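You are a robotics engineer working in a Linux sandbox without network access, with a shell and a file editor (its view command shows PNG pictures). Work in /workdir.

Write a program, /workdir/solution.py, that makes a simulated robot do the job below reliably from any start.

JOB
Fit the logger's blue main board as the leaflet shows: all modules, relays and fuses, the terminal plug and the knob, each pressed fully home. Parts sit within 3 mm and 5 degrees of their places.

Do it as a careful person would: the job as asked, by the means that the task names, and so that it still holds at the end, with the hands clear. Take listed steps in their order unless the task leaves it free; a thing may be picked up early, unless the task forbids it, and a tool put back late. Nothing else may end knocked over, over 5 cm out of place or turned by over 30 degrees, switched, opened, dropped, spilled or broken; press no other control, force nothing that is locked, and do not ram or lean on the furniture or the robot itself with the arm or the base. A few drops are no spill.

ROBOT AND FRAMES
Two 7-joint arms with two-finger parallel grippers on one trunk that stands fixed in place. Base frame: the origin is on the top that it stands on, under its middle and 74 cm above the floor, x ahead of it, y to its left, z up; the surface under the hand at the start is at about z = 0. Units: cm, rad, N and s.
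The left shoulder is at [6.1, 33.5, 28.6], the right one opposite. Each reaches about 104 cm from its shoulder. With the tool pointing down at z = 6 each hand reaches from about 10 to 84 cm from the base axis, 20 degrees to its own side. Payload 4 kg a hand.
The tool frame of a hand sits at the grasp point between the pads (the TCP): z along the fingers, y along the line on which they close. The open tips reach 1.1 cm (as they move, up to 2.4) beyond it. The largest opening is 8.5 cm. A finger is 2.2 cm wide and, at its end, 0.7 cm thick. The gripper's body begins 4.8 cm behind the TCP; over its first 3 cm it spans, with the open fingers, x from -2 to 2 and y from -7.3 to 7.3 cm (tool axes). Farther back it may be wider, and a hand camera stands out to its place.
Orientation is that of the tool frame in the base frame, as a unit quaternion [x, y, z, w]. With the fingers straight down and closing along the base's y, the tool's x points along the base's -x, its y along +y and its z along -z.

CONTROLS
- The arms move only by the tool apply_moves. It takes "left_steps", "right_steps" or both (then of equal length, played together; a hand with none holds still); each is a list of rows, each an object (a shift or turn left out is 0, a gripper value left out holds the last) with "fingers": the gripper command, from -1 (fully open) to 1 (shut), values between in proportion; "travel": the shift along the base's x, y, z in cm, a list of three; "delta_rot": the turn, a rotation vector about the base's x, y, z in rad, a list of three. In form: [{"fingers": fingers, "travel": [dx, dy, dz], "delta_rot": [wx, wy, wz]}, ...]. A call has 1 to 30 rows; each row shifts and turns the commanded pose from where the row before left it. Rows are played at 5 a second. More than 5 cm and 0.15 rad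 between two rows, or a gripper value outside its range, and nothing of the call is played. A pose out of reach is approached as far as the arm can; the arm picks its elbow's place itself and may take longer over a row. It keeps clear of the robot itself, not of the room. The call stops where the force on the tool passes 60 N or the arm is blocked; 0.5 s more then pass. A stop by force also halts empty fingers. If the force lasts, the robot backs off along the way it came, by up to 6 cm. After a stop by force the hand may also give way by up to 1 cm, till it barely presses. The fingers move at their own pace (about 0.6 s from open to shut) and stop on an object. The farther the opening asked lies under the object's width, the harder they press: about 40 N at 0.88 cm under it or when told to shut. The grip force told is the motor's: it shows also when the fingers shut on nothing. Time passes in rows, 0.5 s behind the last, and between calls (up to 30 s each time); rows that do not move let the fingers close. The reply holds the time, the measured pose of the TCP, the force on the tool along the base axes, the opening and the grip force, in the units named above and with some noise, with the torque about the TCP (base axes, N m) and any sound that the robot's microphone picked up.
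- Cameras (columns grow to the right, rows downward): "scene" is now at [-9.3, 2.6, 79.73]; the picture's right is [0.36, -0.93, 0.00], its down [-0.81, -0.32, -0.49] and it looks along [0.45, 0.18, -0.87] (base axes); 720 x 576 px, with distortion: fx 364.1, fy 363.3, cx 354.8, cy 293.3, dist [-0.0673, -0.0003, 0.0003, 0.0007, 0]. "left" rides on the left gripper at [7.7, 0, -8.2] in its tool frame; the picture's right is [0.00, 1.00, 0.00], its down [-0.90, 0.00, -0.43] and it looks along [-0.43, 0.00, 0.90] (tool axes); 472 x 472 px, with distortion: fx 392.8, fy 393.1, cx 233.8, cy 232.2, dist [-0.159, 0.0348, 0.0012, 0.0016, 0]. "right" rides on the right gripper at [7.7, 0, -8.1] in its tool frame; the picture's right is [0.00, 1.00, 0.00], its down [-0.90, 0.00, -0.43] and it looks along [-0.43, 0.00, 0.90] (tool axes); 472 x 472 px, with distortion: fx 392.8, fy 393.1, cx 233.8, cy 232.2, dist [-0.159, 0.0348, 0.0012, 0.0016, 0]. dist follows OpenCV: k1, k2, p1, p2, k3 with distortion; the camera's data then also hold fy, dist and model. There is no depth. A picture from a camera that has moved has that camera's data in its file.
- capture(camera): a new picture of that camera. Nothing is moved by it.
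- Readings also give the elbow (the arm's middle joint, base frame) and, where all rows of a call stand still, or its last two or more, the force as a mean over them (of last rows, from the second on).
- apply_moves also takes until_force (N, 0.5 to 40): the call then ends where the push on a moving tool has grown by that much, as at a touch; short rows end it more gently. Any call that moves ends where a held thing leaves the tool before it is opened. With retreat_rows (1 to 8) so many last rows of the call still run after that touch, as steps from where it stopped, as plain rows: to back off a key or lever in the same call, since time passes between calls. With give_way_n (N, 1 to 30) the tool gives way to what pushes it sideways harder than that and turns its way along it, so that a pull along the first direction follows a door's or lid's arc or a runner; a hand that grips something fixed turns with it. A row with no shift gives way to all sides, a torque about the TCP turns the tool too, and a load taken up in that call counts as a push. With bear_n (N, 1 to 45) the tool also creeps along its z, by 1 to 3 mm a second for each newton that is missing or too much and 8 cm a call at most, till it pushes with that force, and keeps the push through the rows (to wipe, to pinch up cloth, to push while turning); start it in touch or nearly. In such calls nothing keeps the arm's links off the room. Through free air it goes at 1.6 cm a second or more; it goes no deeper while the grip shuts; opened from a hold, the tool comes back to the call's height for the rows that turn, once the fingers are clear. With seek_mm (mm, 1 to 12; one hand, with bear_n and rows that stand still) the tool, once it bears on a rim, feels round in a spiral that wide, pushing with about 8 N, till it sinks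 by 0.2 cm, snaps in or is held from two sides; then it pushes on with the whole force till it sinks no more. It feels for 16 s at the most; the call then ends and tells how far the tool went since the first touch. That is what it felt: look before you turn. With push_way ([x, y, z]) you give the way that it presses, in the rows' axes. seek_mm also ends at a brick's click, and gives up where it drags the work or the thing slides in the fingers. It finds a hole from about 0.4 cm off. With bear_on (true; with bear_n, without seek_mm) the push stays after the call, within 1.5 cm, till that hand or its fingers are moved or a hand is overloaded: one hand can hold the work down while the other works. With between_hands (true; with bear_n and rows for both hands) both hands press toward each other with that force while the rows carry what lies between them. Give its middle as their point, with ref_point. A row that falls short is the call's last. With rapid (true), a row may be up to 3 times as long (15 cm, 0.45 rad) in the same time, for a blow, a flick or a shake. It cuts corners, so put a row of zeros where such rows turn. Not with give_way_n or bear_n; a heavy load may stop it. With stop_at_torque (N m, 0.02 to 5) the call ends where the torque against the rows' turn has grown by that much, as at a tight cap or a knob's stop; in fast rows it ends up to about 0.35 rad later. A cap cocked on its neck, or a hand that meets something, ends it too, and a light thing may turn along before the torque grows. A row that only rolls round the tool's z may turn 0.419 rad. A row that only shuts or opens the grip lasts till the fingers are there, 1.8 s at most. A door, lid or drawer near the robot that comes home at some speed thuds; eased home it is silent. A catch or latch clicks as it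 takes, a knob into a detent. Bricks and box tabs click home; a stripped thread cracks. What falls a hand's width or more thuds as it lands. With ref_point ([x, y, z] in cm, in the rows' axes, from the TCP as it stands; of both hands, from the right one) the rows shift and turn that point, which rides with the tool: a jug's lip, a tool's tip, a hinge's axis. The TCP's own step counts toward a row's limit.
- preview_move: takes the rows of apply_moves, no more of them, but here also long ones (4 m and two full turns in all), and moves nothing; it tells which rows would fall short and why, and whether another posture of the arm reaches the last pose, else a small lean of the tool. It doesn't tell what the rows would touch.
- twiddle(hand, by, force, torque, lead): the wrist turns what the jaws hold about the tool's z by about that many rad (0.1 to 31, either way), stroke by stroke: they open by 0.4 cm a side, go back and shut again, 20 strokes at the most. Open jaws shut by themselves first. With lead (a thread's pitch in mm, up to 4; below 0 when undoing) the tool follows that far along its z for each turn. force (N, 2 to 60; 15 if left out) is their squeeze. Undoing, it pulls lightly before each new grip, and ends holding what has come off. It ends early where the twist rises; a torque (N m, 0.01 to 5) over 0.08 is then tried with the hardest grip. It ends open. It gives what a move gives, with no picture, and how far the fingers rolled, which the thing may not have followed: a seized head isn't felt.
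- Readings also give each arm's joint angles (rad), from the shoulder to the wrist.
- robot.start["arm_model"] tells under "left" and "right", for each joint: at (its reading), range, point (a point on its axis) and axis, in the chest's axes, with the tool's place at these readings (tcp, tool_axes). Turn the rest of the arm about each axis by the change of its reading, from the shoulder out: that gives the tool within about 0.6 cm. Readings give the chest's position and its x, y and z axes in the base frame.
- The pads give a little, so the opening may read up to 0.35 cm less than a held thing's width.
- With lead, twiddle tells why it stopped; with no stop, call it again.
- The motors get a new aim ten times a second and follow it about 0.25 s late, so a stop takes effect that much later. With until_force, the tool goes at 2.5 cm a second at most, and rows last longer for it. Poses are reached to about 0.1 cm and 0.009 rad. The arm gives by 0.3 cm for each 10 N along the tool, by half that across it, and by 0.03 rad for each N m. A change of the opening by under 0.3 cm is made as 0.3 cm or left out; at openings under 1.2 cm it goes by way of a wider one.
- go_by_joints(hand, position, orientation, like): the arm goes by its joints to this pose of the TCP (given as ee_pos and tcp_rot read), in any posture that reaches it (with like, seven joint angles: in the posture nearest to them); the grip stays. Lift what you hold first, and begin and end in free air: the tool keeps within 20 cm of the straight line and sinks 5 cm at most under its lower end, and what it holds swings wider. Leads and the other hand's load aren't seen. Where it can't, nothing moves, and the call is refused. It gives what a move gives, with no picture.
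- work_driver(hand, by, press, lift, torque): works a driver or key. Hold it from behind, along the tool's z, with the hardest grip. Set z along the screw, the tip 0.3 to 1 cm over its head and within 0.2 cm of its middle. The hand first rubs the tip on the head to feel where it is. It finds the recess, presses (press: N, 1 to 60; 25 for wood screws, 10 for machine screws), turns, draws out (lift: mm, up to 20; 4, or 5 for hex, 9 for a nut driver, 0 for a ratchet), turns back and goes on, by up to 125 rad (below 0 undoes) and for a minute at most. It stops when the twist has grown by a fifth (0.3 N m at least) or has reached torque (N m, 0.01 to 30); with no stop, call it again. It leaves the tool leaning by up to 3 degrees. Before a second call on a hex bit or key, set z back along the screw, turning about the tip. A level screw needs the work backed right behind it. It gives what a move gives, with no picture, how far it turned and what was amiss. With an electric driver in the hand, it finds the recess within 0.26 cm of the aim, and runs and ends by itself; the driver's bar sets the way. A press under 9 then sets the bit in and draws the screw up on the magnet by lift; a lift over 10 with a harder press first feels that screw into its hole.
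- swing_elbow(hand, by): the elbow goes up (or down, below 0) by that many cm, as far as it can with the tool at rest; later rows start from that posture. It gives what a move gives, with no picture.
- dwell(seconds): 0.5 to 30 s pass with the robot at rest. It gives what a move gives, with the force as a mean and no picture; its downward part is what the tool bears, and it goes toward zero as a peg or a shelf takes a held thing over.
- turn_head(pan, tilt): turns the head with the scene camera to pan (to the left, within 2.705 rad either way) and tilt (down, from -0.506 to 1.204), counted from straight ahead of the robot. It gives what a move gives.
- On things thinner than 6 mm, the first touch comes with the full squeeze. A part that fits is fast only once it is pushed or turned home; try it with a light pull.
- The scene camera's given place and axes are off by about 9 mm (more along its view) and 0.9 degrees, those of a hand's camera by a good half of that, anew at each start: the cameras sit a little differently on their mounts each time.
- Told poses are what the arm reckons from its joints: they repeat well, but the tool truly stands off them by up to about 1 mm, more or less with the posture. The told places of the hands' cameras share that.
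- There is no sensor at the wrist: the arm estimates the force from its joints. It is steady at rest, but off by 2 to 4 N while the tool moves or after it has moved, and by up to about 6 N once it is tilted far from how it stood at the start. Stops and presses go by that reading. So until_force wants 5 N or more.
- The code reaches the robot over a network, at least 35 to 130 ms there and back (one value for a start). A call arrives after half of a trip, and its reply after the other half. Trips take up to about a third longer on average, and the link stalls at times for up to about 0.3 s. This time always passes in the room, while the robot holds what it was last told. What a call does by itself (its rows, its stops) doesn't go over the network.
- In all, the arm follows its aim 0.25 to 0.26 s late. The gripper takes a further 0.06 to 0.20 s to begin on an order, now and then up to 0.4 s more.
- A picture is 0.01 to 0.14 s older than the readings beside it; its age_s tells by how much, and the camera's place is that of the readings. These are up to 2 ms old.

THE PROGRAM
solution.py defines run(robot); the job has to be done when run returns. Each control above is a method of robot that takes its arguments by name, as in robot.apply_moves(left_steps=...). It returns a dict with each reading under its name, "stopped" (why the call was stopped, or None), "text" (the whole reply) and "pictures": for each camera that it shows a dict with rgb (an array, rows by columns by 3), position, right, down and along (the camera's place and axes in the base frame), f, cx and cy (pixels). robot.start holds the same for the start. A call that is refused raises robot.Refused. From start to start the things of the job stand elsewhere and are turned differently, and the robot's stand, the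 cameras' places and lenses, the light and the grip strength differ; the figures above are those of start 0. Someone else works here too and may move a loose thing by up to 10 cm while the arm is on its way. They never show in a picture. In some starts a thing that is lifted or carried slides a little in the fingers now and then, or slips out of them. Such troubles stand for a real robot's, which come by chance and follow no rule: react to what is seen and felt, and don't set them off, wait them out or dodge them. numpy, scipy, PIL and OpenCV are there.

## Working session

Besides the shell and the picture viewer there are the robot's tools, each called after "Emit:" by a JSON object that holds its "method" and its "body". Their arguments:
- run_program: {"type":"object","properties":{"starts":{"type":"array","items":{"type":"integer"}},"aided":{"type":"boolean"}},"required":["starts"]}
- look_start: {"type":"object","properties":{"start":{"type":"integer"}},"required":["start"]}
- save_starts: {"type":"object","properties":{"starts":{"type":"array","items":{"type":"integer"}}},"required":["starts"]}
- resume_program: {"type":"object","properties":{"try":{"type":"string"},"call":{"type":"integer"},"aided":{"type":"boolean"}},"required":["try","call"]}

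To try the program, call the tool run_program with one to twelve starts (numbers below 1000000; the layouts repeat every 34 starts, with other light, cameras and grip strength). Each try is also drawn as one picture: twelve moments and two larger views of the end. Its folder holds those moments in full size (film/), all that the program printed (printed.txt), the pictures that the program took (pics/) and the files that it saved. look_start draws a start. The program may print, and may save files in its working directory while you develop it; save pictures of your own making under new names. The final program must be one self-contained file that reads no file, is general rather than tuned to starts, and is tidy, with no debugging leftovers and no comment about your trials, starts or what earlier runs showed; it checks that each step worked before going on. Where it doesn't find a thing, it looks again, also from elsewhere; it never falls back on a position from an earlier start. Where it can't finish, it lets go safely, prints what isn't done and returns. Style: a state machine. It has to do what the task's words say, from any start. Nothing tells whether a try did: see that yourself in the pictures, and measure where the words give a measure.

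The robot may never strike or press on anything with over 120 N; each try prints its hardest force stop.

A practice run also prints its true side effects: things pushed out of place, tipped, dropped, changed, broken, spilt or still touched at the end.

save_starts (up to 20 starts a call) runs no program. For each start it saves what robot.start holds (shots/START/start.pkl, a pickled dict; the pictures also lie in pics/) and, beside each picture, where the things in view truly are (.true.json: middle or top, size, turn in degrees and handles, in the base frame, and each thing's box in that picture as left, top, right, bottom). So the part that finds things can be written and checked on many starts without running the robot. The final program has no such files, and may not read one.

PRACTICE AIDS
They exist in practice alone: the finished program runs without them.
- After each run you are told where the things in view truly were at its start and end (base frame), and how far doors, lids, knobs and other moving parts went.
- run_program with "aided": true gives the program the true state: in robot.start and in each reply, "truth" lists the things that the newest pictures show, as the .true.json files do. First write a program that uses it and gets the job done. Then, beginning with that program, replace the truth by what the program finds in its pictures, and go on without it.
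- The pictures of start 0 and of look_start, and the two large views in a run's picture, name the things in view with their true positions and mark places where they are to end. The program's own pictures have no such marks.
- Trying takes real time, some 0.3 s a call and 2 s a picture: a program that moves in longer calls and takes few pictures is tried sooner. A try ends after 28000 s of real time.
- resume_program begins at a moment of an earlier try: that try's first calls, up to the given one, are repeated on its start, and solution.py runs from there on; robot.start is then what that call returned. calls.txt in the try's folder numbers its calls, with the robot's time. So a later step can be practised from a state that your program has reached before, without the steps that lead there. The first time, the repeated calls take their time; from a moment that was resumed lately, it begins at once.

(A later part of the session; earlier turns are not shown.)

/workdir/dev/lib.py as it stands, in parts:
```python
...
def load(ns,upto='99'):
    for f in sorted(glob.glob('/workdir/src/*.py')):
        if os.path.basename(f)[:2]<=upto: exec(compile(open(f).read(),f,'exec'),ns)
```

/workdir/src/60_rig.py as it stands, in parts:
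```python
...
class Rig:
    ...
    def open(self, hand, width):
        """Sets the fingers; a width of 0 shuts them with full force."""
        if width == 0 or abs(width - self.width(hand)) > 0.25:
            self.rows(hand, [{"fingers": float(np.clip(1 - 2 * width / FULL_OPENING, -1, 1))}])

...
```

```bash
cd /workdir && cat src/50_world.py src/55_plan.py src/60_rig.py
```

```text
# ---------------------------------------------------------------------------- what is where

TABLE_TOP = Boxes.of([(-200, 200, -200, 200, -20, 0)])
STAND_SLOTS = [flat_pose(0, y, 0, 0.56) for y in (-2, 2)]
SURE, LIKELY = 0.58, 0.4    # scores of sightings


@dataclass(eq=False)
class Station:
    """A pose in which a part rests: on the "table", "propped" up, in the "stand" or in the "board"."""
    place: np.ndarray
    where: str = "table"
    cost: float = 0.0


@dataclass(eq=False)
class Thing:
    """A thing at a place; checked once close views have told how it lies and which way round."""
    kind: Kind
    place: np.ndarray
    where: str = "table"
    checked: bool = False

    @property
    def middle(self):
        return carry(self.place, self.kind.model.middle)

    @property
    def solid(self):
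        return self.kind.model.solid.moved(self.place)

    def overlaps(self, other, depth):
        return self.solid.clearance(np.eye(4)[None], other.solid)[0] < -depth


def resting(kind, place):
    """The nearest pose in which a thing rests on the table, if it is near enough to be that; else None."""
    up, middle = place[2, :3], carry(place, kind.model.middle)
    side = max((twin[:3, :3] @ side for side in kind.sides for twin in kind.twins), key=lambda side: side @ up)
    laid = kind.model.laid(lifting(place[:3, :3] @ side) @ place[:3, :3], *middle[:2])
    slant, lift = np.arccos(min(side @ up, 1)), middle[2] - carry(laid, kind.model.middle)[2]
    return laid if slant < 0.04 + 0.12 / kind.model.radius and abs(lift) < 0.22 else None


class World:
    """The room, the board with the steps that are fitted, the loose things, and where looking may pay."""

    def __init__(self):
        self.table = self.leaflet = self.board = None
        self.walls, self.loose, self.fitted = Boxes(), [], set()
        self.interest = np.zeros(CELLS.shape[:2], np.float32)

    def seat(self, step):
        name, x, y = STEPS[step]
        return self.board @ flat_pose(x, y, 0, KINDS[name].home)

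    def assembly(self):
        """The board and what is fitted on it."""
        board = [] if self.board is None else [Thing(BOARD_KIND, self.board)]
        return board + [Thing(KINDS[STEPS[step][0]], self.seat(step)) for step in sorted(self.fitted)]

    def things(self, without=None):
        return self.assembly() + [thing for thing in self.loose if thing is not without]

    def of_kind(self, kind):
        return [thing for thing in self.loose if thing.kind is kind]

    def wanted(self):
        """The kinds that should lie about, each as many times as it should."""
        return [KINDS["stand"], *(KINDS[name] for step, (name, _, _) in enumerate(STEPS) if step not in self.fitted)]

    def missing(self):
        return [kind for kind in dict.fromkeys(self.wanted()) if len(self.of_kind(kind)) < self.wanted().count(kind)]

    def leaflet_box(self, margin):
        return Boxes() if self.leaflet is None else LEAFLET.moved(self.leaflet).grown(margin)

    def obstacles(self, without=None):
        return Boxes.join([TABLE_TOP, MAST, self.walls, self.leaflet_box(1.0),
                           *(thing.solid for thing in self.things(without))])

    def goals(self, step):
        return [Station(self.seat(step) @ twin, "board") for twin in KINDS[STEPS[step][0]].twins]

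    def slots(self, kind):
        """Where a fuse can stand upright."""
        return [Station(stand.place @ slot @ twin, "stand") for stand in self.of_kind(KINDS["stand"])[-1:]
                for slot in STAND_SLOTS for twin in kind.twins if kind in FUSES]

    def seen(self, picture, leaflet=True):
        """The pixels that show the table top or things on it."""
        hidden = np.zeros(picture.size[::-1], np.uint8)
        paint_boxes(hidden, picture, Boxes.join([picture.blind, self.leaflet_box(0.3) if leaflet else Boxes()]), 1)
        paint_balls(hidden, picture, picture.limbs, 1)
        return (hidden == 0) & self.table.mask(picture, 1.0)

    def evidence(self, picture, without=None):
        return Evidence(picture, self.seen(picture), self.things(without))

    def place_leaflet(self, picture, before=None):
        seen = self.seen(picture.behind(BOARD.hull.grown(0.7).moved(self.board)), leaflet=False)
        self.leaflet = find_leaflet(picture, seen, self.table, self.board, before)

    def place_board(self, picture):
        """Looks for the board all over a picture; returns the sighting if it is there."""
        evidence = Evidence(picture, self.seen(picture, leaflet=False))
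        found = [search([evidence], BOARD_KIND, point, ON_TABLE) for point in evidence.seeds(BOARD_KIND, DECK, 2)]
        best = max(found, key=lambda sighting: sighting.merit, default=None)
        if best is None or best.gain < 300:
            return None
        self.board = best.place
        return best

    def note_spots(self, pictures):
        """Makes what the head camera can't explain worth a look, and in a lesser way what it can't see."""
        views = [self.evidence(picture) for picture in pictures]
        strange = np.max([lookup(view.picture, cv2.erode(view.strange, np.ones((2, 2), np.uint8)), CELLS + 0.7 * EZ)
                          for view in views], axis=0)
        hidden = ~np.any([lookup(view.picture, view.seen, CELLS) for view in views], axis=0)
        near = np.linalg.norm(CELLS - self.board[:3, 3], axis=2) < 52
        free = Boxes.join([MAST, self.leaflet_box(0.5)]).distance(CELLS).min(1).reshape(hidden.shape) > 0
        self.interest = ((strange.clip(0, 1) * (0.1 + near) + 0.02 * hidden * near + 0.001 + 0.002 * near)
                         * free * (self.table.inset(CELLS) > 3)).astype(np.float32)

    def hint(self, point, reach):
        self.interest += 0.1 * (np.linalg.norm((CELLS - point)[..., :2], axis=2) < reach)

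    def best_spot(self, least):
        """The point of the table most worth a look, unless none is worth the least."""
        worth = cv2.GaussianBlur(self.interest, (0, 0), 6) * 226
        return CELLS[np.unravel_index(worth.argmax(), worth.shape)] if worth.max() > least else None

    def tick_off(self, point, picture=None):
        self.interest[np.linalg.norm(CELLS - point, axis=2) < 9] *= 0.3
        if picture is not None:
            inner = cv2.erode(self.seen(picture).astype(np.uint8), np.ones((41, 41), np.uint8), borderValue=0)
            self.interest[(lookup(picture, inner, CELLS) > 0) & (np.linalg.norm(CELLS - picture.eye, axis=2) < 45)] = 0

    def forget(self, thing):
        if thing in self.loose:
            self.loose.remove(thing)

    def plain(self, picture, point):
        """Whether a picture looks down on a point from near enough to judge what lies there."""
        way = picture.eye - point
        return np.linalg.norm(way) < 48 and unit(way)[2] > 0.55 and picture.shows(point, 8)[0]

    def observe(self, picture, busy=None):
        """Confirms or forgets the loose things in a picture, but for a busy one, and adds new ones."""
        bare = Evidence(picture, self.seen(picture), self.assembly())
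        for thing in [thing for thing in self.loose if thing is not busy and self.plain(picture, thing.middle)]:
            if bare.judge(thing.kind, thing.place).in_view > 0.95:
                sighting = examine([bare], thing.kind, thing.place, ON_TABLE)
                if sighting.quality < 0:
                    self.forget(thing)
                    self.hint(thing.middle, 11)
                elif sighting.score > SURE and not thing.checked:
                    thing.place = sighting.place
        evidence, board = self.evidence(picture), BOARD.hull.moved(self.board)
        found = [search([evidence], kind, point, ON_TABLE) for kind in dict.fromkeys(self.wanted())
                 for point in evidence.seeds(kind, 0.8, 3) if self.plain(picture, point) and board.distance(point) > 0]
        for sighting in sorted(found, key=lambda sighting: -sighting.merit):
            thing = Thing(sighting.kind, sighting.place)
            if sighting.score > SURE and not any(thing.overlaps(other, 0.25) for other in self.things()):
                self.loose.append(thing)

    def measure(self, part, pictures):
        """Fits a part freely in several pictures; returns the sighting, and its lead over the part's double."""
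        kind, views = part.kind, [self.evidence(picture, part) for picture in pictures]
        sighting = examine(views, kind, part.place, ANYWHERE)
        if sighting.score < 0.7:
            points = [min(view.seeds(kind, part.middle[2], 3), key=lambda point: np.linalg.norm(point - part.middle),
                          default=part.middle) for view in views]
            eyes = np.array([picture.eye for picture in pictures])
            other = search(views, kind, crossing(eyes, unit(points - eyes)), ANYWHERE)
            sighting = max(sighting, other, key=lambda sighting: sighting.merit)
        if kind.double is None:
            return sighting, np.inf
        double = examine(views, kind, sighting.place @ kind.double, ANYWHERE)
        lead = sum(preference(view, kind.model, (sighting.place, double.place)) for view in views)
        return (sighting, lead) if lead > 0 else (double, -lead)
# ---------------------------------------------------------------------------- planning grips and transfers

GAPE = 1.0          # how much wider than a part the fingers open
STANDOFF = 5.5      # the hand comes and goes straight from this far above a part
STEEPEST = 1.15     # the farthest that the tool leans from straight down
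HANDLING = 2.0      # the cost of setting a part down on the way
EASY = 3.0          # a move that costs less isn't worth improving
SOCKETS = ("stand", "board")
CAMERA_LINE = unit(np.array([-7.7, 0, 9.5]))


@dataclass
class Move:
    """One arm takes a part to a station; grip is the tool's pose in the part's frame."""
    hand: str
    grip: np.ndarray
    width: float
    postures: tuple
    end: Station
    cost: float
    key: tuple


@lru_cache(None)
def approaches(kind):
    """Each way to come at a kind: the clasps, and the tool poses with the tips at their middles."""
    clasps, tools = [], []
    for clasp_, angle, side in itertools.product(kind.clasps, np.radians(np.arange(0, 360, 5)), (1, -1)):
        along = level(angle)
        rotation = np.array([np.cross(side * EZ, along), side * EZ, along]).T
        clasps.append(clasp_)
        tools.append(clasp_.frame @ pose(rotation, -along * tip_reach(clasp_.width)))
    return clasps, np.array(tools)


class Planner:
    """Chooses arm, grip and stations for one part; spaces hold everything but that part."""

    def __init__(self, kind, spaces, postures, table, banned=()):
        self.kind, self.spaces, self.now, self.table, self.banned = kind, spaces, postures, table, banned
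        self.boxes = next(iter(spaces.values())).boxes
        self.clasps, self.tools = approaches(kind)
        self.awkward, self.reach = lru_cache(None)(self._awkward), lru_cache(None)(self._reach)

    def _awkward(self, station):
        """The cost of each approach at a station (inf where the hand can't be there)."""
        tools = station.place @ self.tools
        lean, roll = np.arccos(np.clip(-tools[:, 2, 2], -1, 1)), np.abs(tools[:, 2, 1])
        cost = 0.9 * lean ** 2 + 0.4 * lean + 3 * roll + 0.5 * np.array([clasp_.dislike for clasp_ in self.clasps])
        if station.where in SOCKETS:
            cost += 0.8 * lean + 0.5 * np.abs(np.arccos(np.clip(-tools[:, 2, :3] @ CAMERA_LINE, -1, 1)) - 0.7)
        cost[(lean > STEEPEST) | (roll > 0.65)] = np.inf
        open_ = np.nonzero(np.isfinite(cost))[0]
        gaps = self.boxes.near(station.place[:3, 3], 25).clearance(tools[open_], body_boxes(3.0), 1.5) if len(open_) else 0
        cost[open_] += np.where(gaps > -0.4, 0.25 * (1.5 - gaps), np.inf)
        return cost

    def _reach(self, station, index, hand):
        """Postures above a station from which an arm can make an approach, with their strain."""
        tool, space = station.place @ self.tools[index], self.spaces[hand]
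        if space.hand_gap(tool, body_boxes(3.0))[0] < -0.4:
            return np.empty((0, 7)), np.empty(0)
        return space.postures([raised(tool, STANDOFF), tool], hand_boxes(3.0, 0.3))

    def pads(self, index, stations):
        """Slides the pads over a clasp as far as the surroundings allow: the best grip and its cost."""
        clasp_, tool, margin = self.clasps[index], self.tools[index], self.kind.margin
        middle = clasp_.frame[:3, 3]
        around = Boxes.join([self.kind.model.solid.grown(-0.04)]
                            + [self.boxes.moved(inverse(station.place)).near(middle, 7) for station in stations])
        fingers = finger_boxes(clasp_.width + 2 * margin, clasp_.width + GAPE).grown(margin)
        steps = np.linspace(-0.96, 0.96, 25)
        face = carry(clasp_.frame, np.array(list(itertools.product(steps, steps, [0]))) * clasp_.half)
        across, along = ((face - middle) @ tool[:3, :3])[:, [0, 2]].T
        shifts = np.linspace(-1.2, 1.2, 17)

        def grips(depths):
            out = np.tile(tool, (len(shifts), 1, 1))
            out[:, :3, 3] += np.outer(shifts, tool[:3, 0]) + np.outer(depths, tool[:3, 2])
            return out

        clear, blocked = np.full(len(shifts), along.min()), np.full(len(shifts), min(along.max(), 2.6 + along.min()))
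        for _ in range(7):
            depths = (clear + blocked) / 2
            free = around.clearance(grips(depths), fingers, 0.01) > 0
            clear, blocked = np.where(free, depths, clear), np.where(free, blocked, depths)
        covered = (np.abs(across - shifts[:, None]) < 1.1) & (along < clear[:, None])
        area = covered.mean(1) * 4 * clasp_.half[0] * clasp_.half[1]
        centres = covered @ face / np.maximum(covered.sum(1), 1)[:, None]
        off_axis = np.abs((centres * (1, 1, 0)) @ np.cross(EZ, tool[:3, 1]))
        cost = 0.6 / np.sqrt(area + 1e-6) + 0.6 * off_axis + 0.1 * np.abs(shifts)
        best = cost.argmin()
        return (grips(clear)[best], cost[best]) if area[best] > 0.06 else (None, np.inf)

    def passage(self, hand, station, grip, width):
        """The standoff from which the open hand has a straight way to a grip: above it, else behind it; or None."""
        tool, shape = station.place @ grip, hand_boxes(width, 0.3, 0.02, width + GAPE)
        for way in (EZ, tool[:3, 2] / tool[2, 2])[:1 if station.where in SOCKETS else 2]:
            tools = [pose(place=way * height) @ tool for height in (0, 0.4, 1, 2, 3.5, STANDOFF)]
            if self.spaces[hand].hand_gap(tools, shape).min() > 0:
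                return tools[-1]
        return None

    def transfer(self, start, end, limit=np.inf):
        """The cheapest move between two stations that costs less than the limit, or None."""
        best, costs = None, self.awkward(start) + self.awkward(end) + end.cost
        for index in np.argsort(costs)[:90]:
            if costs[index] + 1.2 >= limit or (best and costs[index] > costs.min() + 1.5 + 0.2 * best.cost):
                break
            grip, width = None, self.clasps[index].width
            for hand in self.spaces:
                if (hand, index) in self.banned or not all(len(self.reach(s, index, hand)[0]) for s in (start, end)):
                    continue
                (first, first_strain), (last, last_strain) = (self.reach(s, index, hand) for s in (start, end))
                pairs = (np.abs(first[:, None] - last) @ (0.2, 0.2, 0.2, 0.1, 0.2, 0.25, 0.08) + last_strain
                         + (first_strain + 0.15 * np.abs(first - self.now[hand]).max(1))[:, None])
                if costs[index] + pairs.min() + 0.2 >= limit:
                    continue
                if grip is None:
                    grip, grip_cost = self.pads(index, (start, end))
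                if grip is None:
                    break
                cost = costs[index] + pairs.min() + grip_cost
                if cost < limit and all(self.passage(hand, s, grip, width) is not None for s in (start, end)):
                    a, b = np.unravel_index(pairs.argmin(), pairs.shape)
                    best, limit = Move(hand, grip, width, (first[a], last[b]), end, cost, (hand, index)), cost
        return best

    def cheapest(self, start, ends, limit=np.inf):
        best = None
        for end in ends:
            if not best or best.cost > EASY:
                best = self.transfer(start, end, best.cost if best else limit) or best
        return best

    def free_spots(self, start, goal, count):
        """Roomy points of the table, not far off the way between two points, with their costs."""
        spots = CELLS[::2, ::2][self.table.inset(CELLS[::2, ::2]) > 12]
        room = self.boxes[1:].distance(spots + 0.3 * EZ).min(1) - self.kind.model.radius
        tall = next(iter(self.spaces.values())).large.distance(spots + 5 * EZ).min(1)
        bases = np.array([np.linalg.norm((spots - space.chain.shoulder)[:, :2], axis=1)
                          for space in self.spaces.values()])
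        cost = (0.012 * (np.linalg.norm(spots - start, axis=1) + np.linalg.norm(spots - goal, axis=1))
                + 0.15 * np.maximum(7 - room, 0) + 0.04 * np.maximum(18 - tall, 0)
                + 0.015 * np.maximum(np.abs(bases - 48) - 12, 0).sum(0) + 0.05 * np.maximum(22 - bases.min(0), 0)
                + 0.05 * np.maximum(22 - np.linalg.norm(spots, axis=1), 0))
        cost[(room < 3) | (bases.min(0) < 13) | (np.linalg.norm(spots, axis=1) < 14)] = np.inf
        cost -= cost.min()
        for _ in range(count):
            best = cost.argmin()
            if np.isfinite(cost[best]):
                yield spots[best], cost[best]
                cost = np.where(np.linalg.norm(spots - spots[best], axis=1) < 11, np.inf, cost)

    def on_table(self, spots, ups):
        """Stations on the table, spot by spot."""
        return [[Station(self.kind.model.laid(turn(EZ * yaw) @ lifting(up), *spot[:2]), "table", cost + 1 - up[2])
                 for up in ups for yaw in np.arange(8) * np.pi / 4] for spot, cost in spots]

    def detour(self, start, groups, onward, limit):
        """The first of two moves by way of a station, and the cost of both; groups are tried until one serves."""
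        best = None
        for group in groups:
            firsts = [self.transfer(start, station, limit - HANDLING - 2) for station in group]
            for first in sorted(filter(None, firsts), key=lambda move: move.cost)[:4]:
                rest = onward(first.end, limit - HANDLING - first.cost)
                if first.cost + HANDLING + rest < limit:
                    best, limit = first, first.cost + HANDLING + rest
            if best:
                break
        return best, limit

    def plan(self, start, goals, slots=()):
        """The next move toward one of the goals: straight there, or to a station on the way; else None."""
        spots = list(self.free_spots(start.place[:3, 3], goals[0].place[:3, 3], 6))
        upright = [slots] if slots else self.on_table(spots, [up for up in self.kind.sides if up[2] > 0.99])

        def straight(station, limit):
            move = self.cheapest(station, goals, limit)
            return move.cost if move else np.inf

        def within_two(station, limit):
            least = min(straight(station, limit), limit)
            least = self.detour(station, upright[:2], straight, least)[1]
            return least if least < limit else np.inf

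        best = self.cheapest(start, goals)
        limit = best.cost if best else np.inf
        for groups, onward in ((upright, straight), (self.on_table(spots, self.kind.sides), within_two)):
            if limit > (2 * HANDLING + 3 if onward is straight else 16):
                move, limit = self.detour(start, groups[:2] if best else groups, onward, limit)
                best = move or best
        return best
# ---------------------------------------------------------------------------- the robot

HANDS = ("left", "right")
OTHER = {"left": "right", "right": "left"}
DOWN = [0.0, 0.0, -1.0]


class Setback(Exception):
    """A move or a check did not come out as it should."""


class Dropped(Setback):
    """The part has left the fingers."""


class Rig:
    """The robot's controls, with its latest readings and the calibrated mounts of its cameras."""

    def __init__(self, robot):
        self.robot, self.reply, self.snapped = robot, robot.start, False
        chest = np.array(robot.start["chest position"])
        self.chains = {hand: Chain(robot.start["arm_model"][hand], chest) for hand in HANDS}
        self.mounts = {camera: np.eye(4) for camera in (*HANDS, "scene")}
        self.gains = dict.fromkeys(self.mounts)
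        self.cameras = {hand: inverse(self.tool(hand)) @ Picture(robot.start["pictures"][hand]).told for hand in HANDS}

    def call(self, control, **arguments):
        try:
            self.reply = getattr(self.robot, control)(**arguments)
        except self.robot.Refused as refusal:
            raise Setback(f"{control} was refused: {refusal}") from None
        self.snapped |= "snap" in str(self.reply.get("heard"))
        stopped = self.reply["stopped"]
        if stopped and "left the tool" in stopped:
            raise Dropped(stopped)
        return stopped

    def posture(self, hand):
        return np.array(self.reply[hand + "_joint angles"])

    def tool(self, hand):
        return pose(Rotation.from_quat(self.reply[hand + "_tcp_rot"]).as_matrix(), self.reply[hand + "_ee_pos"])

    def width(self, hand):
        return float(np.clip(self.reply[hand + "_width"], 0, FULL_OPENING))

    def push(self, hand):
        """How hard the tool is pressed upward."""
        return self.reply[hand + "_contact_force"][2]

    def picture(self, camera):
        hands = [hand_boxes(self.width(hand), 0.15)[:8] if hand == camera else hand_boxes(self.width(hand), 1.0)
                 for hand in HANDS]
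        blind = Boxes.join([MAST.grown(0.3), *(boxes.moved(self.tool(hand)) for hand, boxes in zip(HANDS, hands))])
        limbs = np.vstack([arm_balls(self.chains[hand], self.posture(hand))[:-2] for hand in HANDS]) + (0, 0, 0, 0.4)
        data = self.robot.capture(camera=camera)["pictures"][camera]
        picture = Picture(data, self.mounts[camera], self.gains[camera], blind, limbs)
        self.gains[camera] = picture.gain
        return picture

    def turn_head(self, pan):
        self.call("turn_head", pan=float(pan), tilt=1.1)

    def rows(self, hand, rows, **options):
        return self.call("apply_moves", **{hand + "_steps": rows}, **options)

    def open(self, hand, width):
        """Sets the fingers; a width of 0 shuts them with full force."""
        if width == 0 or abs(width - self.width(hand)) > 0.25:
            self.rows(hand, [{"fingers": float(np.clip(1 - 2 * width / FULL_OPENING, -1, 1))}])

    def glide(self, hand, target, step=1.5, **options):
        """Moves the tool straight to a pose; tells why it stopped, if it did."""
        tool = self.tool(hand)
        shift, swing = np.split(difference(target, tool, tool[:3, 3]), 2)
        count = int(np.clip(np.ceil(max(np.linalg.norm(shift) / step, np.linalg.norm(swing) / 0.08)), 1, 30))
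        return self.rows(hand, [{"travel": (shift / count).tolist(), "delta_rot": (swing / count).tolist()}] * count,
                         **options)

    def ease_off(self, hand, free_push):
        """Takes the load off a tool that presses down."""
        for _ in range(3):
            load = self.push(hand) - free_push
            if load > 5:
                self.rows(hand, [{"travel": [0.0, 0.0, min(load / 35, 1.5)]}])

    def follow(self, hand, waypoints):
        for waypoint in waypoints:
            for q in between(self.posture(hand), waypoint, 1.0)[1:]:
                tool = self.chains[hand].tool_pose(q)
                stopped = self.call("go_by_joints", hand=hand, position=tool[:3, 3].tolist(), like=q.tolist(),
                                    orientation=Rotation.from_matrix(tool[:3, :3]).as_quat().tolist())
                if stopped:
                    raise Setback(stopped)
                if np.abs(self.posture(hand) - q).max() > 0.25:
                    raise Setback("the arm took another posture than planned")
```

View /workdir/start0/pics/000_scene.png

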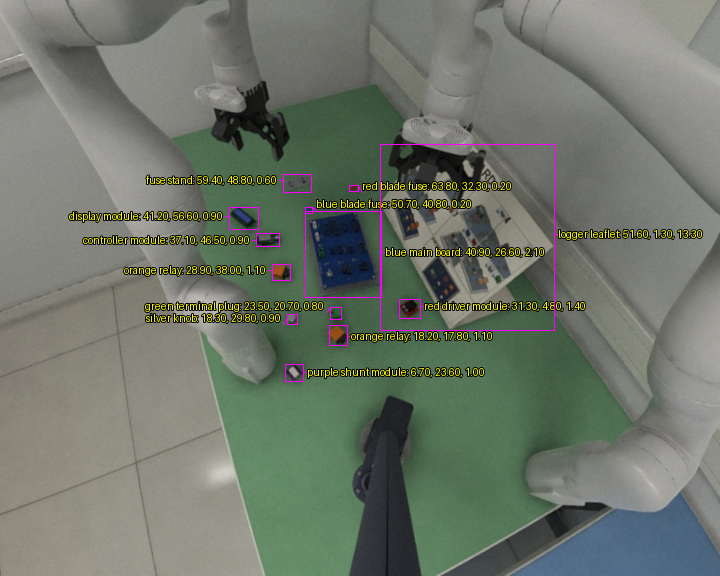

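```bash
cd /workdir && cat dev/lib.py dev/sub.py dev/t_plan.py dev/t_search.py dev/exp1.py solution.py dev/mont.py; ls runs; cat runs/011_start4/printed.txt | cut -c1-260 | head -80
```

```text
import glob,os
def load(ns,upto='99'):
    for f in sorted(glob.glob('/workdir/src/*.py')):
        if os.path.basename(f)[:2]<=upto: exec(compile(open(f).read(),f,'exec'),ns)
def sub(f,a,b):
    f='/workdir/'+f;s=open(f).read();assert s.count(a)==1,(f,a,s.count(a));open(f,'w').write(s.replace(a,b))
import sys,pickle,time;sys.path.insert(0,'/workdir/dev')
import lib;lib.load(globals(),'59')
np.set_printoptions(precision=1,suppress=True,linewidth=170)
ALL=pickle.load(open('/workdir/dev/allt.pkl','rb'));TB=pickle.load(open('/workdir/dev/tables.pkl','rb'))
NAMES={'display module':'display','controller module':'controller','red driver module':'driver','purple shunt module':'shunt','orange relay':'relay','red blade fuse':'red fuse','blue blade fuse':'blue fuse','green terminal plug':'plug','silver knob':'knob','fuse stand':'stand'}
def setup(n):
    s=pickle.load(open('/workdir/shots/%d/start.pkl'%n,'rb'));w=World();w.table=Table.__new__(Table);w.table.place,w.table.half=TB[n][:2];w.walls=Boxes(*TB[n][2])
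    for t in ALL[n]:
        F=flat_pose(*t['centre'][:2],np.radians(t['yaw']))
        if 'leaflet' in t['name']: w.leaflet=F
        elif 'board' in t['name']: w.board=F
        else:
            k=KINDS[NAMES[t['name']]];w.loose.append(Thing(k,k.model.laid(F[:3,:3]@turn(EX*np.radians(t['tilt'])),*t['centre'][:2])))
    C={h:Chain(s['arm_model'][h],np.array(s['chest position'])) for h in('left','right')}
    P={h:parked(Space(C[h],w.obstacles(),np.empty((0,4)))) for h in C}
    return w,C,P
O={'left':'right','right':'left'}
def solve(w,C,P,th,step):
    out=[];t0=time.time()
    for k in range(5):
        sp={h:Space(C[h],w.obstacles(th),arm_balls(C[O[h]],P[O[h]])) for h in C}
        m=Planner(th.kind,sp,P,w.table).plan(Station(th.place),w.goals(step),w.slots(th.kind))
        if m is None: out.append('FAIL');break
        a,b=th.place@m.grip,m.end.place@m.grip;tl=lambda T:'%d%s'%(np.degrees(np.arccos(np.clip(-T[2,2],-1,1)))+.5,'' if abs(T[2,0])<.05 else 'h' if T[2,0]>0 else 'l')
        out.append('%s%s>%s%s%s:%.1f'%(m.hand[0].upper(),tl(a),tl(b),m.end.where[0],'' if m.end.place[2,2]>.9 else '_',m.cost));th.place=m.end.place
        if m.end.where=='board': break
    else: out.append('FAIL loop')
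    return ' '.join(out)+(' (%.0fs)'%(time.time()-t0) if time.time()-t0>5 else '')
if __name__=='__main__':
  for n in eval(sys.argv[1]):
    w,C,P=setup(n);line=[]
    for step,(name,x,y) in enumerate(STEPS):
        c=[t for t in w.loose if t.kind is KINDS[name]]
        if c: line.append(name[:4]+' '+solve(w,C,P,c[0],step));w.loose.remove(c[0])
        w.fitted.add(step)
    print(n,[P[h][[0,1,3]] for h in P],' | '.join(line),flush=True)
import sys,pickle,time;sys.path.insert(0,'/workdir/dev')
import lib;lib.load(globals(),'49')
from mont import mont
np.set_printoptions(precision=2,suppress=True,linewidth=170)
ALL=pickle.load(open('/workdir/dev/allt.pkl','rb'))
NAMES={'display module':'display','controller module':'controller','red driver module':'driver','purple shunt module':'shunt','orange relay':'relay','red blade fuse':'red fuse','blue blade fuse':'blue fuse','green terminal plug':'plug','silver knob':'knob','fuse stand':'stand'}
def true_pose(t,m):
    R=turn(EZ*np.radians(t['yaw']))@turn(EX*np.radians(t['tilt']));return m.laid(R,*t['centre'][:2])
def outline(im,pic,m,P,col,S=1):
    pts=carry(P,m.points);b=m.boxes.moved(P);v=b.grown(-.003).entry(pic.eye,pts-pic.eye).min(1)>1
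    for p in pic.project(pts[v]): cv2.circle(im,tuple(np.round(((p+.5)*S-.5)*8).astype(int)),3,col,-1,8,3)
if __name__=='__main__':
    for k,v in KINDS.items(): print(k,[np.round(s,2).tolist() for s in v.sides])
    ims=[];lab=[]
    for n in eval(sys.argv[1]):
        s=pickle.load(open('/workdir/shots/%d/start.pkl'%n,'rb'))
        for h in('left','right'):
            T=pose(Rotation.from_quat(s[h+'_tcp_rot']).as_matrix(),s[h+'_ee_pos'])
            pic=Picture(s['pictures'][h],blind=hand_boxes(8.5,.3)[:8].moved(T));hid=np.zeros((472,472),np.uint8);paint_boxes(hid,pic,pic.blind,1)
            tr=[]
            for t in ALL[n%34]:
                F=flat_pose(*t['centre'][:2],np.radians(t['yaw']))
                if 'leaflet' in t['name']: paint_boxes(hid,pic,Boxes.of([(-21,21,0,33,-17,0)]).grown(1.5).moved(F@pose(turn(EX*.95),(0,-9.65,0))),1)
                elif 'board' in t['name']: paint_boxes(hid,pic,BOARD.hull.grown(1).moved(F),1)
                else: tr.append((NAMES[t['name']],true_pose(t,KINDS[NAMES[t['name']]].model)))
            tr=[(k,P) for k,P in tr if pic.inside(pic.project(P[:3,3]),-10)]
            if not tr: continue
            mat=(misfit_table(0)[colour_codes(pic.smooth)]<2);hull=np.zeros_like(hid);o=cv2.morphologyEx(mat.astype(np.uint8),cv2.MORPH_OPEN,np.ones((25,25)))
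            cv2.fillConvexPoly(hull,cv2.convexHull(cv2.findNonZero(o)),1)
            ev=Evidence(pic,(hid==0)&(hull>0));t0=time.time();im=cv2.resize(np.clip(pic.rgb,0,255).astype(np.uint8),None,fx=1,fy=1)
            for k,kind in KINDS.items():
                for p in ev.seeds(kind,.8,3):
                    f=search([ev],kind,p);c=carry(f.place,kind.model.middle)
                    near=min(tr,key=lambda t:np.linalg.norm(carry(t[1],KINDS[t[0]].model.middle)-c));d=np.linalg.norm(carry(near[1],KINDS[near[0]].model.middle)-c)
                    right=near[0]==k and d<2.5
                    ang=min(np.degrees(np.linalg.norm(turn_vector((f.place@tw)[:3,:3]@near[1][:3,:3].T))) for tw in kind.twins)
                    if right or f.quality>.1: print(n,h,'%-10s'%k,'OK ' if right else 'at %s'%near[0],'d %.1f ang %3.0f gain %.1f q %.2f sup %.2f'%(d,ang,f.gain,f.quality,f.support),'' if f.sound==right else '<<<<')
                    if f.sound: outline(im,pic,kind.model,f.place,(255,255,0))
            ims.append(im);lab.append('%d %s %.1fs'%(n,h,time.time()-t0))
    mont(ims[:16],4,'/workdir/viz/a.png',1,lab)
from gather import *
np.set_printoptions(precision=3,suppress=True,linewidth=170)
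class X(G):
    he=None
    def tool(s,h): return pose(Rotation.from_quat(s.last[h+'_tcp_rot']).as_matrix(),s.last[h+'_ee_pos'])
    def say(s,h,tag=''):
        l=s.last;print(tag,'t',l['time'],'p',np.array(l[h+'_ee_pos']),'F',l[h+'_contact_force'],l.get(h+'_mean force'),'w',l[h+'_width'],l[h+'_grip_force'],'STOP' if l['stopped'] else '',l['stopped'] or '',[x for x in l['text'].split('\n') if 'sound' in x.lower() or 'click' in x.lower()])
    def rows(s,h,rows,tag='',**kw):
        s.last=s.r.apply_moves(**{h+'_steps':rows},**kw);s.say(h,tag)
    def glide(s,h,T,step=2.,tag='',f=None,**kw):
        T0=s.tool(h);d=T[:3,3]-T0[:3,3];w=turn_vector(T[:3,:3]@T0[:3,:3].T)
        n=min(30,max(1,int(np.ceil(max(np.linalg.norm(d)/step,np.linalg.norm(w)/.1)))))
        row={'travel':(d/n).tolist(),'delta_rot':(w/n).tolist()}
        if f is not None: row['fingers']=f
        s.rows(h,[row]*n,tag,**kw);print('    err',difference(s.tool(h),T,T[:3,3]))
    def width(s,h,w): s.rows(h,[{'fingers':float(np.interp(w,[0,1.88,4.29,6.4,8.5],[1,.55,0,-.5,-1]))}],'width %.2f'%w)
    def pic(s,h,extra=Boxes(),tag=''):
        s.cap(h,tag);return Picture(s.log[-1][2],s.he[h],blind=Boxes.join([hand_boxes(s.last[h+'_width'],.2)[:8].moved(s.tool(h)),extra]))
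    def goto(s,h,T):
        o=s.options(h,T)
        if o is None: print('cannot');return False
        return s.goq(h,o[1])
    def true_pose(s,n,m):
        t=s.T[n];P=pose(turn(EZ*np.radians(t['yaw']))@turn(EX*np.radians(t['tilt'])),t['centre'])@pose(place=-m.middle)
        return raised(P,-m.boxes.moved(P).corners()[:,:,2].min())
DOWN=np.diag([-1.,1,-1])
import sys
sys.path.insert(0,'/workdir/dev')
from exp1 import *
def run(robot):
    g=X(robot,4);g.he=pickle.load(open('/workdir/dev/board.pkl','rb'))[2]
    g.last=robot.apply_moves(left_steps=[{'travel':[-2,0,3]}]*3,right_steps=[{'travel':[-2,0,3]}]*3)
    g.park('left');h='right';B=g.true_pose('blue main board',BOARD)
    for name,key,step,w,yaw,x0,z0 in(('red driver module','driver',2,2.0,0,-.39,1.15),('purple shunt module','shunt',3,1.2,0,-.2,1.1),('silver knob','knob',9,2.,0,0,.4)):
        m=MODELS[key];P=g.true_pose(name,m);g.width(h,w+1.4)
        G_=pose(turn(EZ*yaw)@DOWN,(x0,0,z0+tip_reach(w)))
        if not g.goto(h,raised(P@G_,6)):
            G_=G_@HALF_TURN;g.goto(h,raised(P@G_,6))
        pic=g.pic(h);f=fit_pose([pic],m,P,looseness(np.eye(4),[.3,.3,.05],[.003,.003,.05]),(8,6,4,3,2));print('part',f.support,difference(f.place,P,P[:3,3]));P=f.place
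        g.glide(h,P@G_,1.5,'down')
        H=inverse(g.tool(h))@P
        g.rows(h,[{'fingers':1}],'shut')
        g.glide(h,raised(g.tool(h),6),2,'lift')
        for k in range(2):
            pic=g.pic(h);f=fit_pose([pic],m,g.tool(h)@H,looseness(g.tool(h),[.1,.2,.1],[.01,.02,.01]),(6,4,3,2));print('in hand',f.support,difference(inverse(g.tool(h))@f.place,H));H=inverse(g.tool(h))@f.place
            g.last=robot.dwell(seconds=3)
        seat=lambda: B@flat_pose(*STEPS[step][1:],0,3.5 if key=='knob' else 1.9)
        g.goto(h,raised(seat()@inverse(H),5));g.glide(h,raised(seat()@inverse(H),1.6),1.5)
        if g.last[h+'_width']<.5: print('LOST');continue
        for k in range(1):
            pic=g.pic(h,m.hull.moved(g.tool(h)@H).grown(.1));f=fit_pose([pic],BOARD,B,looseness(B,[.3,.3,.2],[.01,.01,.02]),(6,4,3,2));print('board',f.support,difference(f.place,B,B[:3,3]));B=f.place
            pic.blind=pic.blind[:8];f=fit_pose([pic],m,g.tool(h)@H,looseness(g.tool(h),[.1,.1,.1],[.01,.02,.01]),(4,3,2),None);print('in hand',f.support,difference(inverse(g.tool(h))@f.place,H));H=inverse(g.tool(h))@f.place
            g.glide(h,raised(seat()@inverse(H),1.0),1,'align')
        for k in range(30):
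            g.rows(h,[{'travel':[0,0,-.15]}]+[{}]*0,'push');print('    rel',difference(g.tool(h)@H,seat(),seat()[:3,3]))
            extra=[l for l in g.last['text'].split('\n') if not l.startswith(('time','left','right','chest','head'))]
            if extra: print(extra,[k for k in g.last if not k.startswith(('left','right'))])
            if g.last[h+'_contact_force'][2]>40: break
        g.pic(h)
        g.width(h,w+1);g.glide(h,raised(g.tool(h),6),2,'lift');pic=g.pic(h)
        f=fit_pose([pic],BOARD,B,looseness(B,[.3,.3,.2],[.01,.01,.02]),(6,4,3,2));B=f.place
        f=fit_pose([pic],m,seat(),looseness(B,[.05,.05,.5],[.01,.01,.01]),(8,6,4,3,2),'board');print('seated',f.support,(inverse(B)@f.place)[:3,3])
    g.save()
import sys,pickle,cv2,numpy as np
def mont(ims,cols,out,scale=1,labels=None):
    ims=[cv2.resize(i,None,fx=scale,fy=scale,interpolation=cv2.INTER_CUBIC) if scale!=1 else i.copy() for i in ims]
    H=max(i.shape[0] for i in ims);W=max(i.shape[1] for i in ims)
    ims=[np.pad(i,((0,H-i.shape[0]),(0,W-i.shape[1]),(0,0))) for i in ims]
    if labels:
        for i,l in zip(ims,labels): cv2.putText(i,str(l),(4,16),0,.5,(255,255,0),1)
    while len(ims)%cols: ims.append(ims[0]*0)
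    cv2.imwrite(out,np.vstack([np.hstack(ims[i:i+cols]) for i in range(0,len(ims),cols)])[:,:,::-1])
002_start1
004_start1
005_start1
006_start1
007_start7
008_start7
009_start4
010_start4
011_start4
route 1 0.0
width 3.40 t 12.1 p [ 37.44 -14.92  38.07] F [0.8, 1.1, 0.1] [0.85, 1.13, 0.0] w 3.35 0.1   []
route 1 0.0
part 0.874 [-0.1    0.115 -0.07   0.     0.001 -0.006]
down t 17.5 p [ 37.8  -35.76   3.5 ] F [-0.1, -1.1, 0.0] None w 3.35 0.1   []
    err [ 0.035 -0.038  0.019  0.001 -0.006  0.002]
shut t 18.5 p [ 37.79 -35.76   3.46] F [-0.3, -1.9, 0.1] [-0.38, -1.73, 0.16] w 2.0 41.7   []
lift t 19.9 p [ 37.78 -35.73   9.56] F [1.0, -1.1, -1.0] None w 2.0 42.0   []
    err [-0.01  0.03  0.1   0.    0.    0.  ]
in hand 0.8029556650246306 [-0.065  0.042  0.085 -0.    -0.011  0.   ]
in hand 0.8059701492537313 [-0.019  0.001  0.009  0.001  0.    -0.   ]
route 1 0.0
 t 33.7 p [33.54  1.1   7.15] F [1.4, -0.7, 0.4] None w 2.0 42.0   []
    err [-0.007 -0.057 -0.014  0.001  0.002 -0.001]
board 0.6835443037974683 [-0.003  0.053 -0.066 -0.002  0.003  0.001]
in hand 0.8407960199004975 [ 0.032 -0.    -0.09  -0.     0.006 -0.001]
align t 34.6 p [33.63  1.24  6.49] F [0.0, 0.8, 0.2] None w 2.0 41.9   []
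    err [ 0.068  0.048  0.091 -0.001 -0.004  0.001]
push t 35.4 p [33.57  1.23  6.35] F [-0.1, 0.1, 0.9] None w 2.0 41.5   []
    rel [ 0.011  0.035  0.952 -0.001 -0.001 -0.   ]
push t 36.2 p [33.55  1.23  6.24] F [0.0, -0.1, 2.8] None w 2.0 41.2   []
    rel [-0.009  0.035  0.842 -0.001 -0.001 -0.   ]
push t 37.0 p [33.56  1.22  6.17] F [-0.4, -0.6, 3.7] None w 2.0 42.0   []
    rel [ 0.001  0.025  0.772 -0.001 -0.001 -0.   ]
push t 37.8 p [33.56  1.23  6.12] F [-0.9, -1.0, 6.2] None w 2.0 41.4   []
    rel [ 0.001  0.035  0.722 -0.001 -0.001 -0.   ]
push t 38.5 p [33.56  1.24  6.08] F [-1.2, -1.8, 8.7] None w 2.0 42.4   []
    rel [ 0.006  0.04   0.682 -0.002 -0.002 -0.   ]
push t 39.3 p [33.56  1.22  5.96] F [-0.9, -2.0, 9.5] None w 2.0 42.0   []
    rel [ 0.006  0.02   0.562 -0.002 -0.002 -0.   ]
push t 40.1 p [33.56  1.22  5.93] F [-0.8, -2.5, 11.2] None w 2.0 42.1   []
    rel [ 0.006  0.02   0.532 -0.002 -0.002 -0.   ]
push t 40.9 p [33.56  1.23  5.68] F [-0.5, -1.7, 6.4] None w 2.0 42.2   []
    rel [ 0.006  0.03   0.282 -0.002 -0.002 -0.   ]
push t 41.7 p [33.55  1.23  5.5 ] F [-0.4, -1.5, 8.5] None w 2.0 41.7   []
    rel [-0.004  0.03   0.102 -0.002 -0.002 -0.   ]
['heard: snap'] ['stopped', 'text', 'time', 'chest position', 'chest axes', 'head pan, tilt', 'heard', 'truth', 'pictures']
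push t 42.5 p [33.55  1.23  5.5 ] F [-0.7, -2.2, 11.2] None w 2.0 41.2   []
    rel [-0.014  0.03   0.102 -0.002  0.    -0.   ]
push t 43.3 p [33.55  1.23  5.49] F [-1.5, -3.2, 15.6] None w 2.0 41.4   []
    rel [-0.014  0.03   0.092 -0.002  0.    -0.   ]
push t 44.0 p [33.55  1.23  5.49] F [-1.9, -3.7, 17.5] None w 2.0 41.6   []
    rel [-0.014  0.03   0.092 -0.002  0.    -0.   ]
push t 44.8 p [33.55  1.23  5.49] F [-2.7, -4.6, 21.8] None w 2.0 41.8   []
    rel [-0.008  0.025  0.093 -0.004 -0.001 -0.   ]
push t 45.6 p [33.55  1.23  5.49] F [-3.0, -5.2, 24.0] None w 2.0 41.2   []
    rel [-0.008  0.025  0.093 -0.004 -0.001 -0.   ]
push t 46.4 p [33.55  1.24  5.49] F [-3.8, -6.1, 28.2] None w 2.0 41.8   []
    rel [-0.008  0.035  0.093 -0.004 -0.001 -0.   ]
push t 47.2 p [33.56  1.24  5.49] F [-4.1, -6.7, 30.3] None w 2.0 42.0   []
    rel [ 0.002  0.035  0.093 -0.004 -0.001 -0.   ]
push t 48.0 p [33.56  1.24  5.49] F [-5.0, -7.6, 34.6] None w 2.0 42.2   []
    rel [ 0.002  0.035  0.093 -0.004 -0.001 -0.   ]
push t 48.8 p [33.56  1.24  5.49] F [-5.3, -8.1, 36.8] None w 2.0 41.8   []
    rel [ 0.002  0.035  0.093 -0.004 -0.001 -0.   ]
push t 49.6 p [33.56  1.24  5.48] F [-6.0, -9.1, 40.7] None w 2.0 41.9   []
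    rel [ 0.006  0.04   0.082 -0.002 -0.002 -0.   ]
width 3.00 t 51.5 p [33.55  1.22  5.51] F [1.2, -0.3, -1.1] [1.19, -0.24, -0.96] w 2.96 0.0   []
lift t 52.7 p [33.6   1.2   9.58] F [-0.3, 0.5, 0.3] None w 2.96 0.0   []
    err [ 0.05 -0.02 -1.93  0.    0.    0.  ]
seated 0.8673684210526316 [1.339 3.798 2.018]
width 2.60 t 54.2 p [33.6   1.21  9.58] F [-0.3, 0.5, 0.4] [-0.31, 0.52, 0.42] w 2.56 0.1   []
cannot
cannot
part 0.0 [0. 0. 0. 0. 0. 0.]
down t 58.6 p [ 25.07 -19.46   3.54] F [0.0, -1.4, 0.3] None w 2.56 0.1   []
    err [-0.095  0.029  0.025 -0.002 -0.003  0.004]
shut t 59.8 p [ 25.22 -19.43   3.55] F [0.4, -1.0, 0.4] [0.33, -1.1, 0.46] w 1.2 41.9   []
lift t 61.2 p [ 25.1  -19.41   9.57] F [-0.4, 0.5, -0.7] None w 1.2 41.6   []
    err [-0.12  0.02  0.02  0.    0.    0.  ]
in hand 0.10144927536231885 [-0.038  0.003 -0.021 -0.     0.002  0.   ]
in hand 0.08695652173913043 [-0.01  -0.    -0.006 -0.     0.001  0.   ]
route 2 0.0
STOP stopped (right hand): the held thing left the tool; the commanded pose is now the measured one
 t 81.0 p [28.44  0.9   7.03] F [-0.6, -1.1, 0.9] None w 0.0 33.8   []
    err [-0.021 -0.127  0.072 -0.001 -0.004 -0.   ]
LOST
width 3.40 t 82.2 p [28.45  0.92  7.03] F [-0.6, -1.3, 0.9] [-0.62, -1.27, 0.94] w 3.41 0.0   []
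route 2 0.1
part 0.5192307692307693 [-0.065  0.27  -0.005  0.    -0.     0.006]
```

```bash
cd /workdir && cat dev/t_room.py dev/gather.py; python3 -c "
import pickle
a=pickle.load(open('dev/allt.pkl','rb'))
print(a[4])
s=pickle.load(open('shots/4/start.pkl','rb'))
print(s.keys())
print({k:(v if k!='rgb' else v.shape) for k,v in s['pictures']['left'].items()})
"
```

```text
import sys,pickle,time;sys.path.insert(0,'/workdir/dev')
import lib;lib.load(globals(),'49')
from mont import mont
from t_search import outline
np.set_printoptions(precision=2,suppress=True,linewidth=170)
ALL=pickle.load(open('/workdir/dev/allt.pkl','rb'))
def true(n,key):
    t=[t for t in ALL[n] if key in t['name']][0];return flat_pose(*t['centre'][:2],np.radians(t['yaw']))
ims=[];lab=[];out={}
for n in eval(sys.argv[1]):
    s=pickle.load(open('/workdir/shots/%d/start.pkl'%n,'rb'));t0=time.time()
    pic=Picture(s['pictures']['scene']);tb=Table([pic]);hid=np.zeros(pic.size[::-1],np.uint8)
    paint_balls(hid,pic,MAST[:-8]+(0,0,0,1),1)
    for h in('left','right'):
        C=Chain(s['arm_model'][h],np.array(s['chest position']));P,_,T=C.forward(s[h+'_joint angles'])
        paint_balls(hid,pic,np.vstack([np.c_[C.balls(P)[0],LIMBS[:,3]],C.column])+(0,0,0,1),1);paint_boxes(hid,pic,hand_boxes(8.5,1).moved(T[0]),1)
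    seen=(hid==0)&tb.mask(pic,1.5);ev=Evidence(pic,seen);t1=time.time()
    b=max((search([ev],BOARD_KIND,p) for p in ev.seeds(BOARD_KIND,1.8,2)),key=lambda s:s.gain);t2=time.time()
    h2=np.zeros_like(hid);paint_boxes(h2,pic,BOARD.hull.grown(.7).moved(b.place),1)
    L=find_leaflet(pic,seen&(h2==0),tb,b.place);t3=time.time()
    d=lambda a,b:difference(a,b,b[:3,3])[[0,1,5]]*(1,1,57.3)
    W=tb.walls(L);out[n]=(tb.place,tb.half,W)
    print(n,'half',tb.half,'board',d(b.place,true(n,'main board')),'g %.0f q %.2f s %.2f'%(b.gain,b.quality,b.support),'leaf',L if L is None else d(L,true(n,'leaflet')),len(W),W.distance([(6,33,30),(6,-33,30)]).min(1),'%.1f %.1f %.1f'%(t1-t0,t2-t1,t3-t2))
    im=np.clip(pic.rgb*np.where(seen,1,.5)[...,None],0,255).astype(np.uint8);outline(im,pic,BOARD,b.place,(255,255,0))
    if L is not None: cv2.polylines(im,[np.rint(pic.project(carry(L@LEAFLET_FACE,[(-21,0,0),(21,0,0),(21,33,0),(-21,33,0)]))).astype(np.int32)],True,(255,0,0))
    ims.append(im);lab.append(n)
mont(ims[:12],4,'/workdir/viz/a.png',.7,lab)
pickle.dump({k:(v[0],v[1],(v[2].middle,v[2].axes,v[2].half)) for k,v in out.items()},open('/workdir/dev/tables.pkl','wb'))
import sys,pickle,time
sys.path.insert(0,'/workdir/dev')
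import lib; lib.load(globals(),'49')
from base import look_pose
ALL=pickle.load(open('/workdir/dev/allt.pkl','rb'))
class G:
    def __init__(s,robot,layout):
        s.r=robot;s.last=robot.start;s.log=[]
        s.C={h:Chain(robot.start['arm_model'][h],np.array(robot.start['chest position'])) for h in('left','right')}
        s.T={}
        for t in ALL[layout]: s.T[t['name']+('2' if t['name'] in s.T else '')]=t
        bs=[Boxes.of([(69,200,-200,200,0,200),(-100,200,62,200,0,200)])]
        for n,t in s.T.items():
            F=flat_pose(*t['centre'][:2],np.radians(t['yaw']));sx,sy,sz=t['size']
            if 'leaflet' in n: bs.append(Boxes.of([(-21,21,0,33,-15,0)]).grown(1).moved(F@pose(turn(EX*.95),(0,-9.65,0))))
            else:
                if t['tilt']>45: sy,sz=sz,sy
                bs.append(Boxes.of([(-sx/2,sx/2,-sy/2,sy/2,0,sz)]).moved(F))
        s.boxes=Boxes.join(bs)
    def q(s,h): return np.array(s.last[h+'_joint angles'])
    def space(s,h):
        o='left' if h=='right' else 'right';P,_,T=s.C[o].forward(s.q(o))
        balls=np.vstack([np.c_[s.C[o].balls(P)[0],LIMBS[:,3]],s.C[o].column,[[*carry(T[0],(1,0,-8)),10]]])
        return Space(s.C[h],s.boxes,balls)
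    def goq(s,h,goal):
        t=time.time();path=Router(s.space(h),hand_boxes(s.last[h+'_width'],.8)).route(s.q(h),goal)
        if path is None: print('no route');return False
        print('route',len(path),'%.1f'%(time.time()-t))
        for w in path:
            for q in between(s.q(h),w,1.0)[1:]:
                T=s.C[h].tool_pose(q)
                try: s.last=s.r.go_by_joints(hand=h,position=T[:3,3].tolist(),orientation=Rotation.from_matrix(T[:3,:3]).as_quat().tolist(),like=q.tolist())
                except s.r.Refused as e: print('REF',e);return False
                if s.last['stopped']: print('STOP',s.last['stopped'])
        return True
    def options(s,h,T):
        sp=s.space(h);sh=hand_boxes(s.last[h+'_width'],1.)
        if sp.hand_gap(T,sh)[0]<=0: return None
        Q,c=sp.postures([T],sh)
        if not len(Q): return None
        c=c+.5*np.abs(Q-s.q(h)).max(1);return c.min(),Q[c.argmin()]
    def view(s,h,target,along,dist,tag,hints=None):
        a=unit(np.array(along,float));best=[]
        for d in hints or ([EZ,-EZ,np.cross(a,EZ),-np.cross(a,EZ)] if abs(a[2])<.99 else [EX,EY,-EX,-EY]):
            p,R=look_pose(target,a,d,dist);o=s.options(h,pose(R,p))
            if o: best.append(o)
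        if not best: print('no view',tag);return
        if s.goq(h,min(best,key=lambda o:o[0])[1]): s.cap(h,tag)
    def cap(s,h,tag):
        o=s.r.capture(camera=h);s.log.append((tag,h,o['pictures'][h],{k:v for k,v in s.last.items() if k not in('pictures','text')}))
    def park(s,h):
        q=np.array([0,0,0,1.0,0,1.5,0.]);q[0]=(-.3 if h=='left' else -.3);s.goq(h,q)
    def save(s): pickle.dump(s.log,open('log.pkl','wb'))
[{'name': 'blue main board', 'centre': [29.7, 1.8, 2.1], 'size': [24.4, 15.4, 4.3], 'yaw': -85.0, 'tilt': 0, 'foot_top_z': [0.0, 4.3], 'box': [292, -22, 484, 86]}, {'name': 'display module', 'centre': [35.5, 26.0, 0.9], 'size': [8.0, 3.6, 1.9], 'yaw': 10.0, 'tilt': 0, 'foot_top_z': [0.0, 1.9]}, {'name': 'controller module', 'centre': [38.9, 47.8, 0.9], 'size': [6.2, 3.0, 1.8], 'yaw': -141.0, 'tilt': 0, 'foot_top_z': [0.0, 1.8]}, {'name': 'red driver module', 'centre': [38.0, -36.2, 1.4], 'size': [3.6, 3.6, 2.7], 'yaw': -69.0, 'tilt': 0, 'foot_top_z': [0.0, 2.7], 'box': [-13, 54, 40, 108]}, {'name': 'purple shunt module', 'centre': [25.1, -19.3, 1.0], 'size': [3.0, 2.8, 2.0], 'yaw': 109.0, 'tilt': 0, 'foot_top_z': [0.0, 2.0]}, {'name': 'orange relay', 'centre': [32.5, -26.6, 1.1], 'size': [2.8, 2.2, 3.9], 'yaw': -168.0, 'tilt': 90, 'foot_top_z': [0.0, 2.2], 'box': [75, -14, 133, 33]}, {'name': 'orange relay', 'centre': [7.7, -17.7, 1.1], 'size': [2.8, 2.2, 3.9], 'yaw': -140.0, 'tilt': 90, 'foot_top_z': [0.0, 2.2]}, {'name': 'red blade fuse', 'centre': [24.5, 20.1, 0.2], 'size': [1.9, 0.5, 1.9], 'yaw': -80.0, 'tilt': 88, 'foot_top_z': [-0.1, 0.5]}, {'name': 'blue blade fuse', 'centre': [7.8, 7.4, 0.2], 'size': [1.9, 0.5, 1.9], 'yaw': 140.0, 'tilt': 88, 'foot_top_z': [-0.1, 0.5]}, {'name': 'green terminal plug', 'centre': [38.7, -17.4, 0.8], 'size': [2.4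, 1.5, 2.3], 'yaw': -58.0, 'tilt': 90, 'foot_top_z': [0.0, 1.5], 'box': [192, 62, 228, 97]}, {'name': 'silver knob', 'centre': [32.4, -19.0, 0.9], 'size': [2.0, 2.0, 1.7], 'yaw': -103.0, 'tilt': 0, 'foot_top_z': [0.0, 1.7], 'box': [179, -9, 205, 18]}, {'name': 'logger leaflet', 'centre': [53.8, 2.0, 13.3], 'size': [42.0, 19.3, 26.5], 'yaw': -84.0, 'tilt': 0, 'foot_top_z': [0.0, 26.5], 'box': [184, 127, 488, 488]}, {'name': 'fuse stand', 'centre': [27.5, 36.5, 0.6], 'size': [4.4, 7.6, 1.2], 'yaw': -90.0, 'tilt': 0, 'foot_top_z': [0.0, 1.2]}]
dict_keys(['stopped', 'text', 'time', 'left_ee_pos', 'left_tcp_rot', 'left_contact_force', 'left_moment', 'left_width', 'left_grip_force', 'left_joint angles', 'left_elbow', 'right_ee_pos', 'right_tcp_rot', 'right_contact_force', 'right_moment', 'right_width', 'right_grip_force', 'right_joint angles', 'right_elbow', 'chest position', 'chest axes', 'head pan, tilt', 'pictures', 'arm_model'])
{'position': array([35.59, 16.13, 35.32]), 'right': array([4.e-04, 1.e+00, 3.e-04]), 'down': array([ 9.047e-01, -5.000e-04,  4.260e-01]), 'along': array([ 4.260e-01,  1.000e-04, -9.047e-01]), 'f': 392.8, 'cx': 233.8, 'cy': 232.2, 'fy': 393.1, 'dist': array([-0.159 ,  0.0348,  0.0012,  0.0016,  0.    ]), 'model': 'radial', 'age_s': 0.017, 'rgb': (472, 472, 3)}
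```

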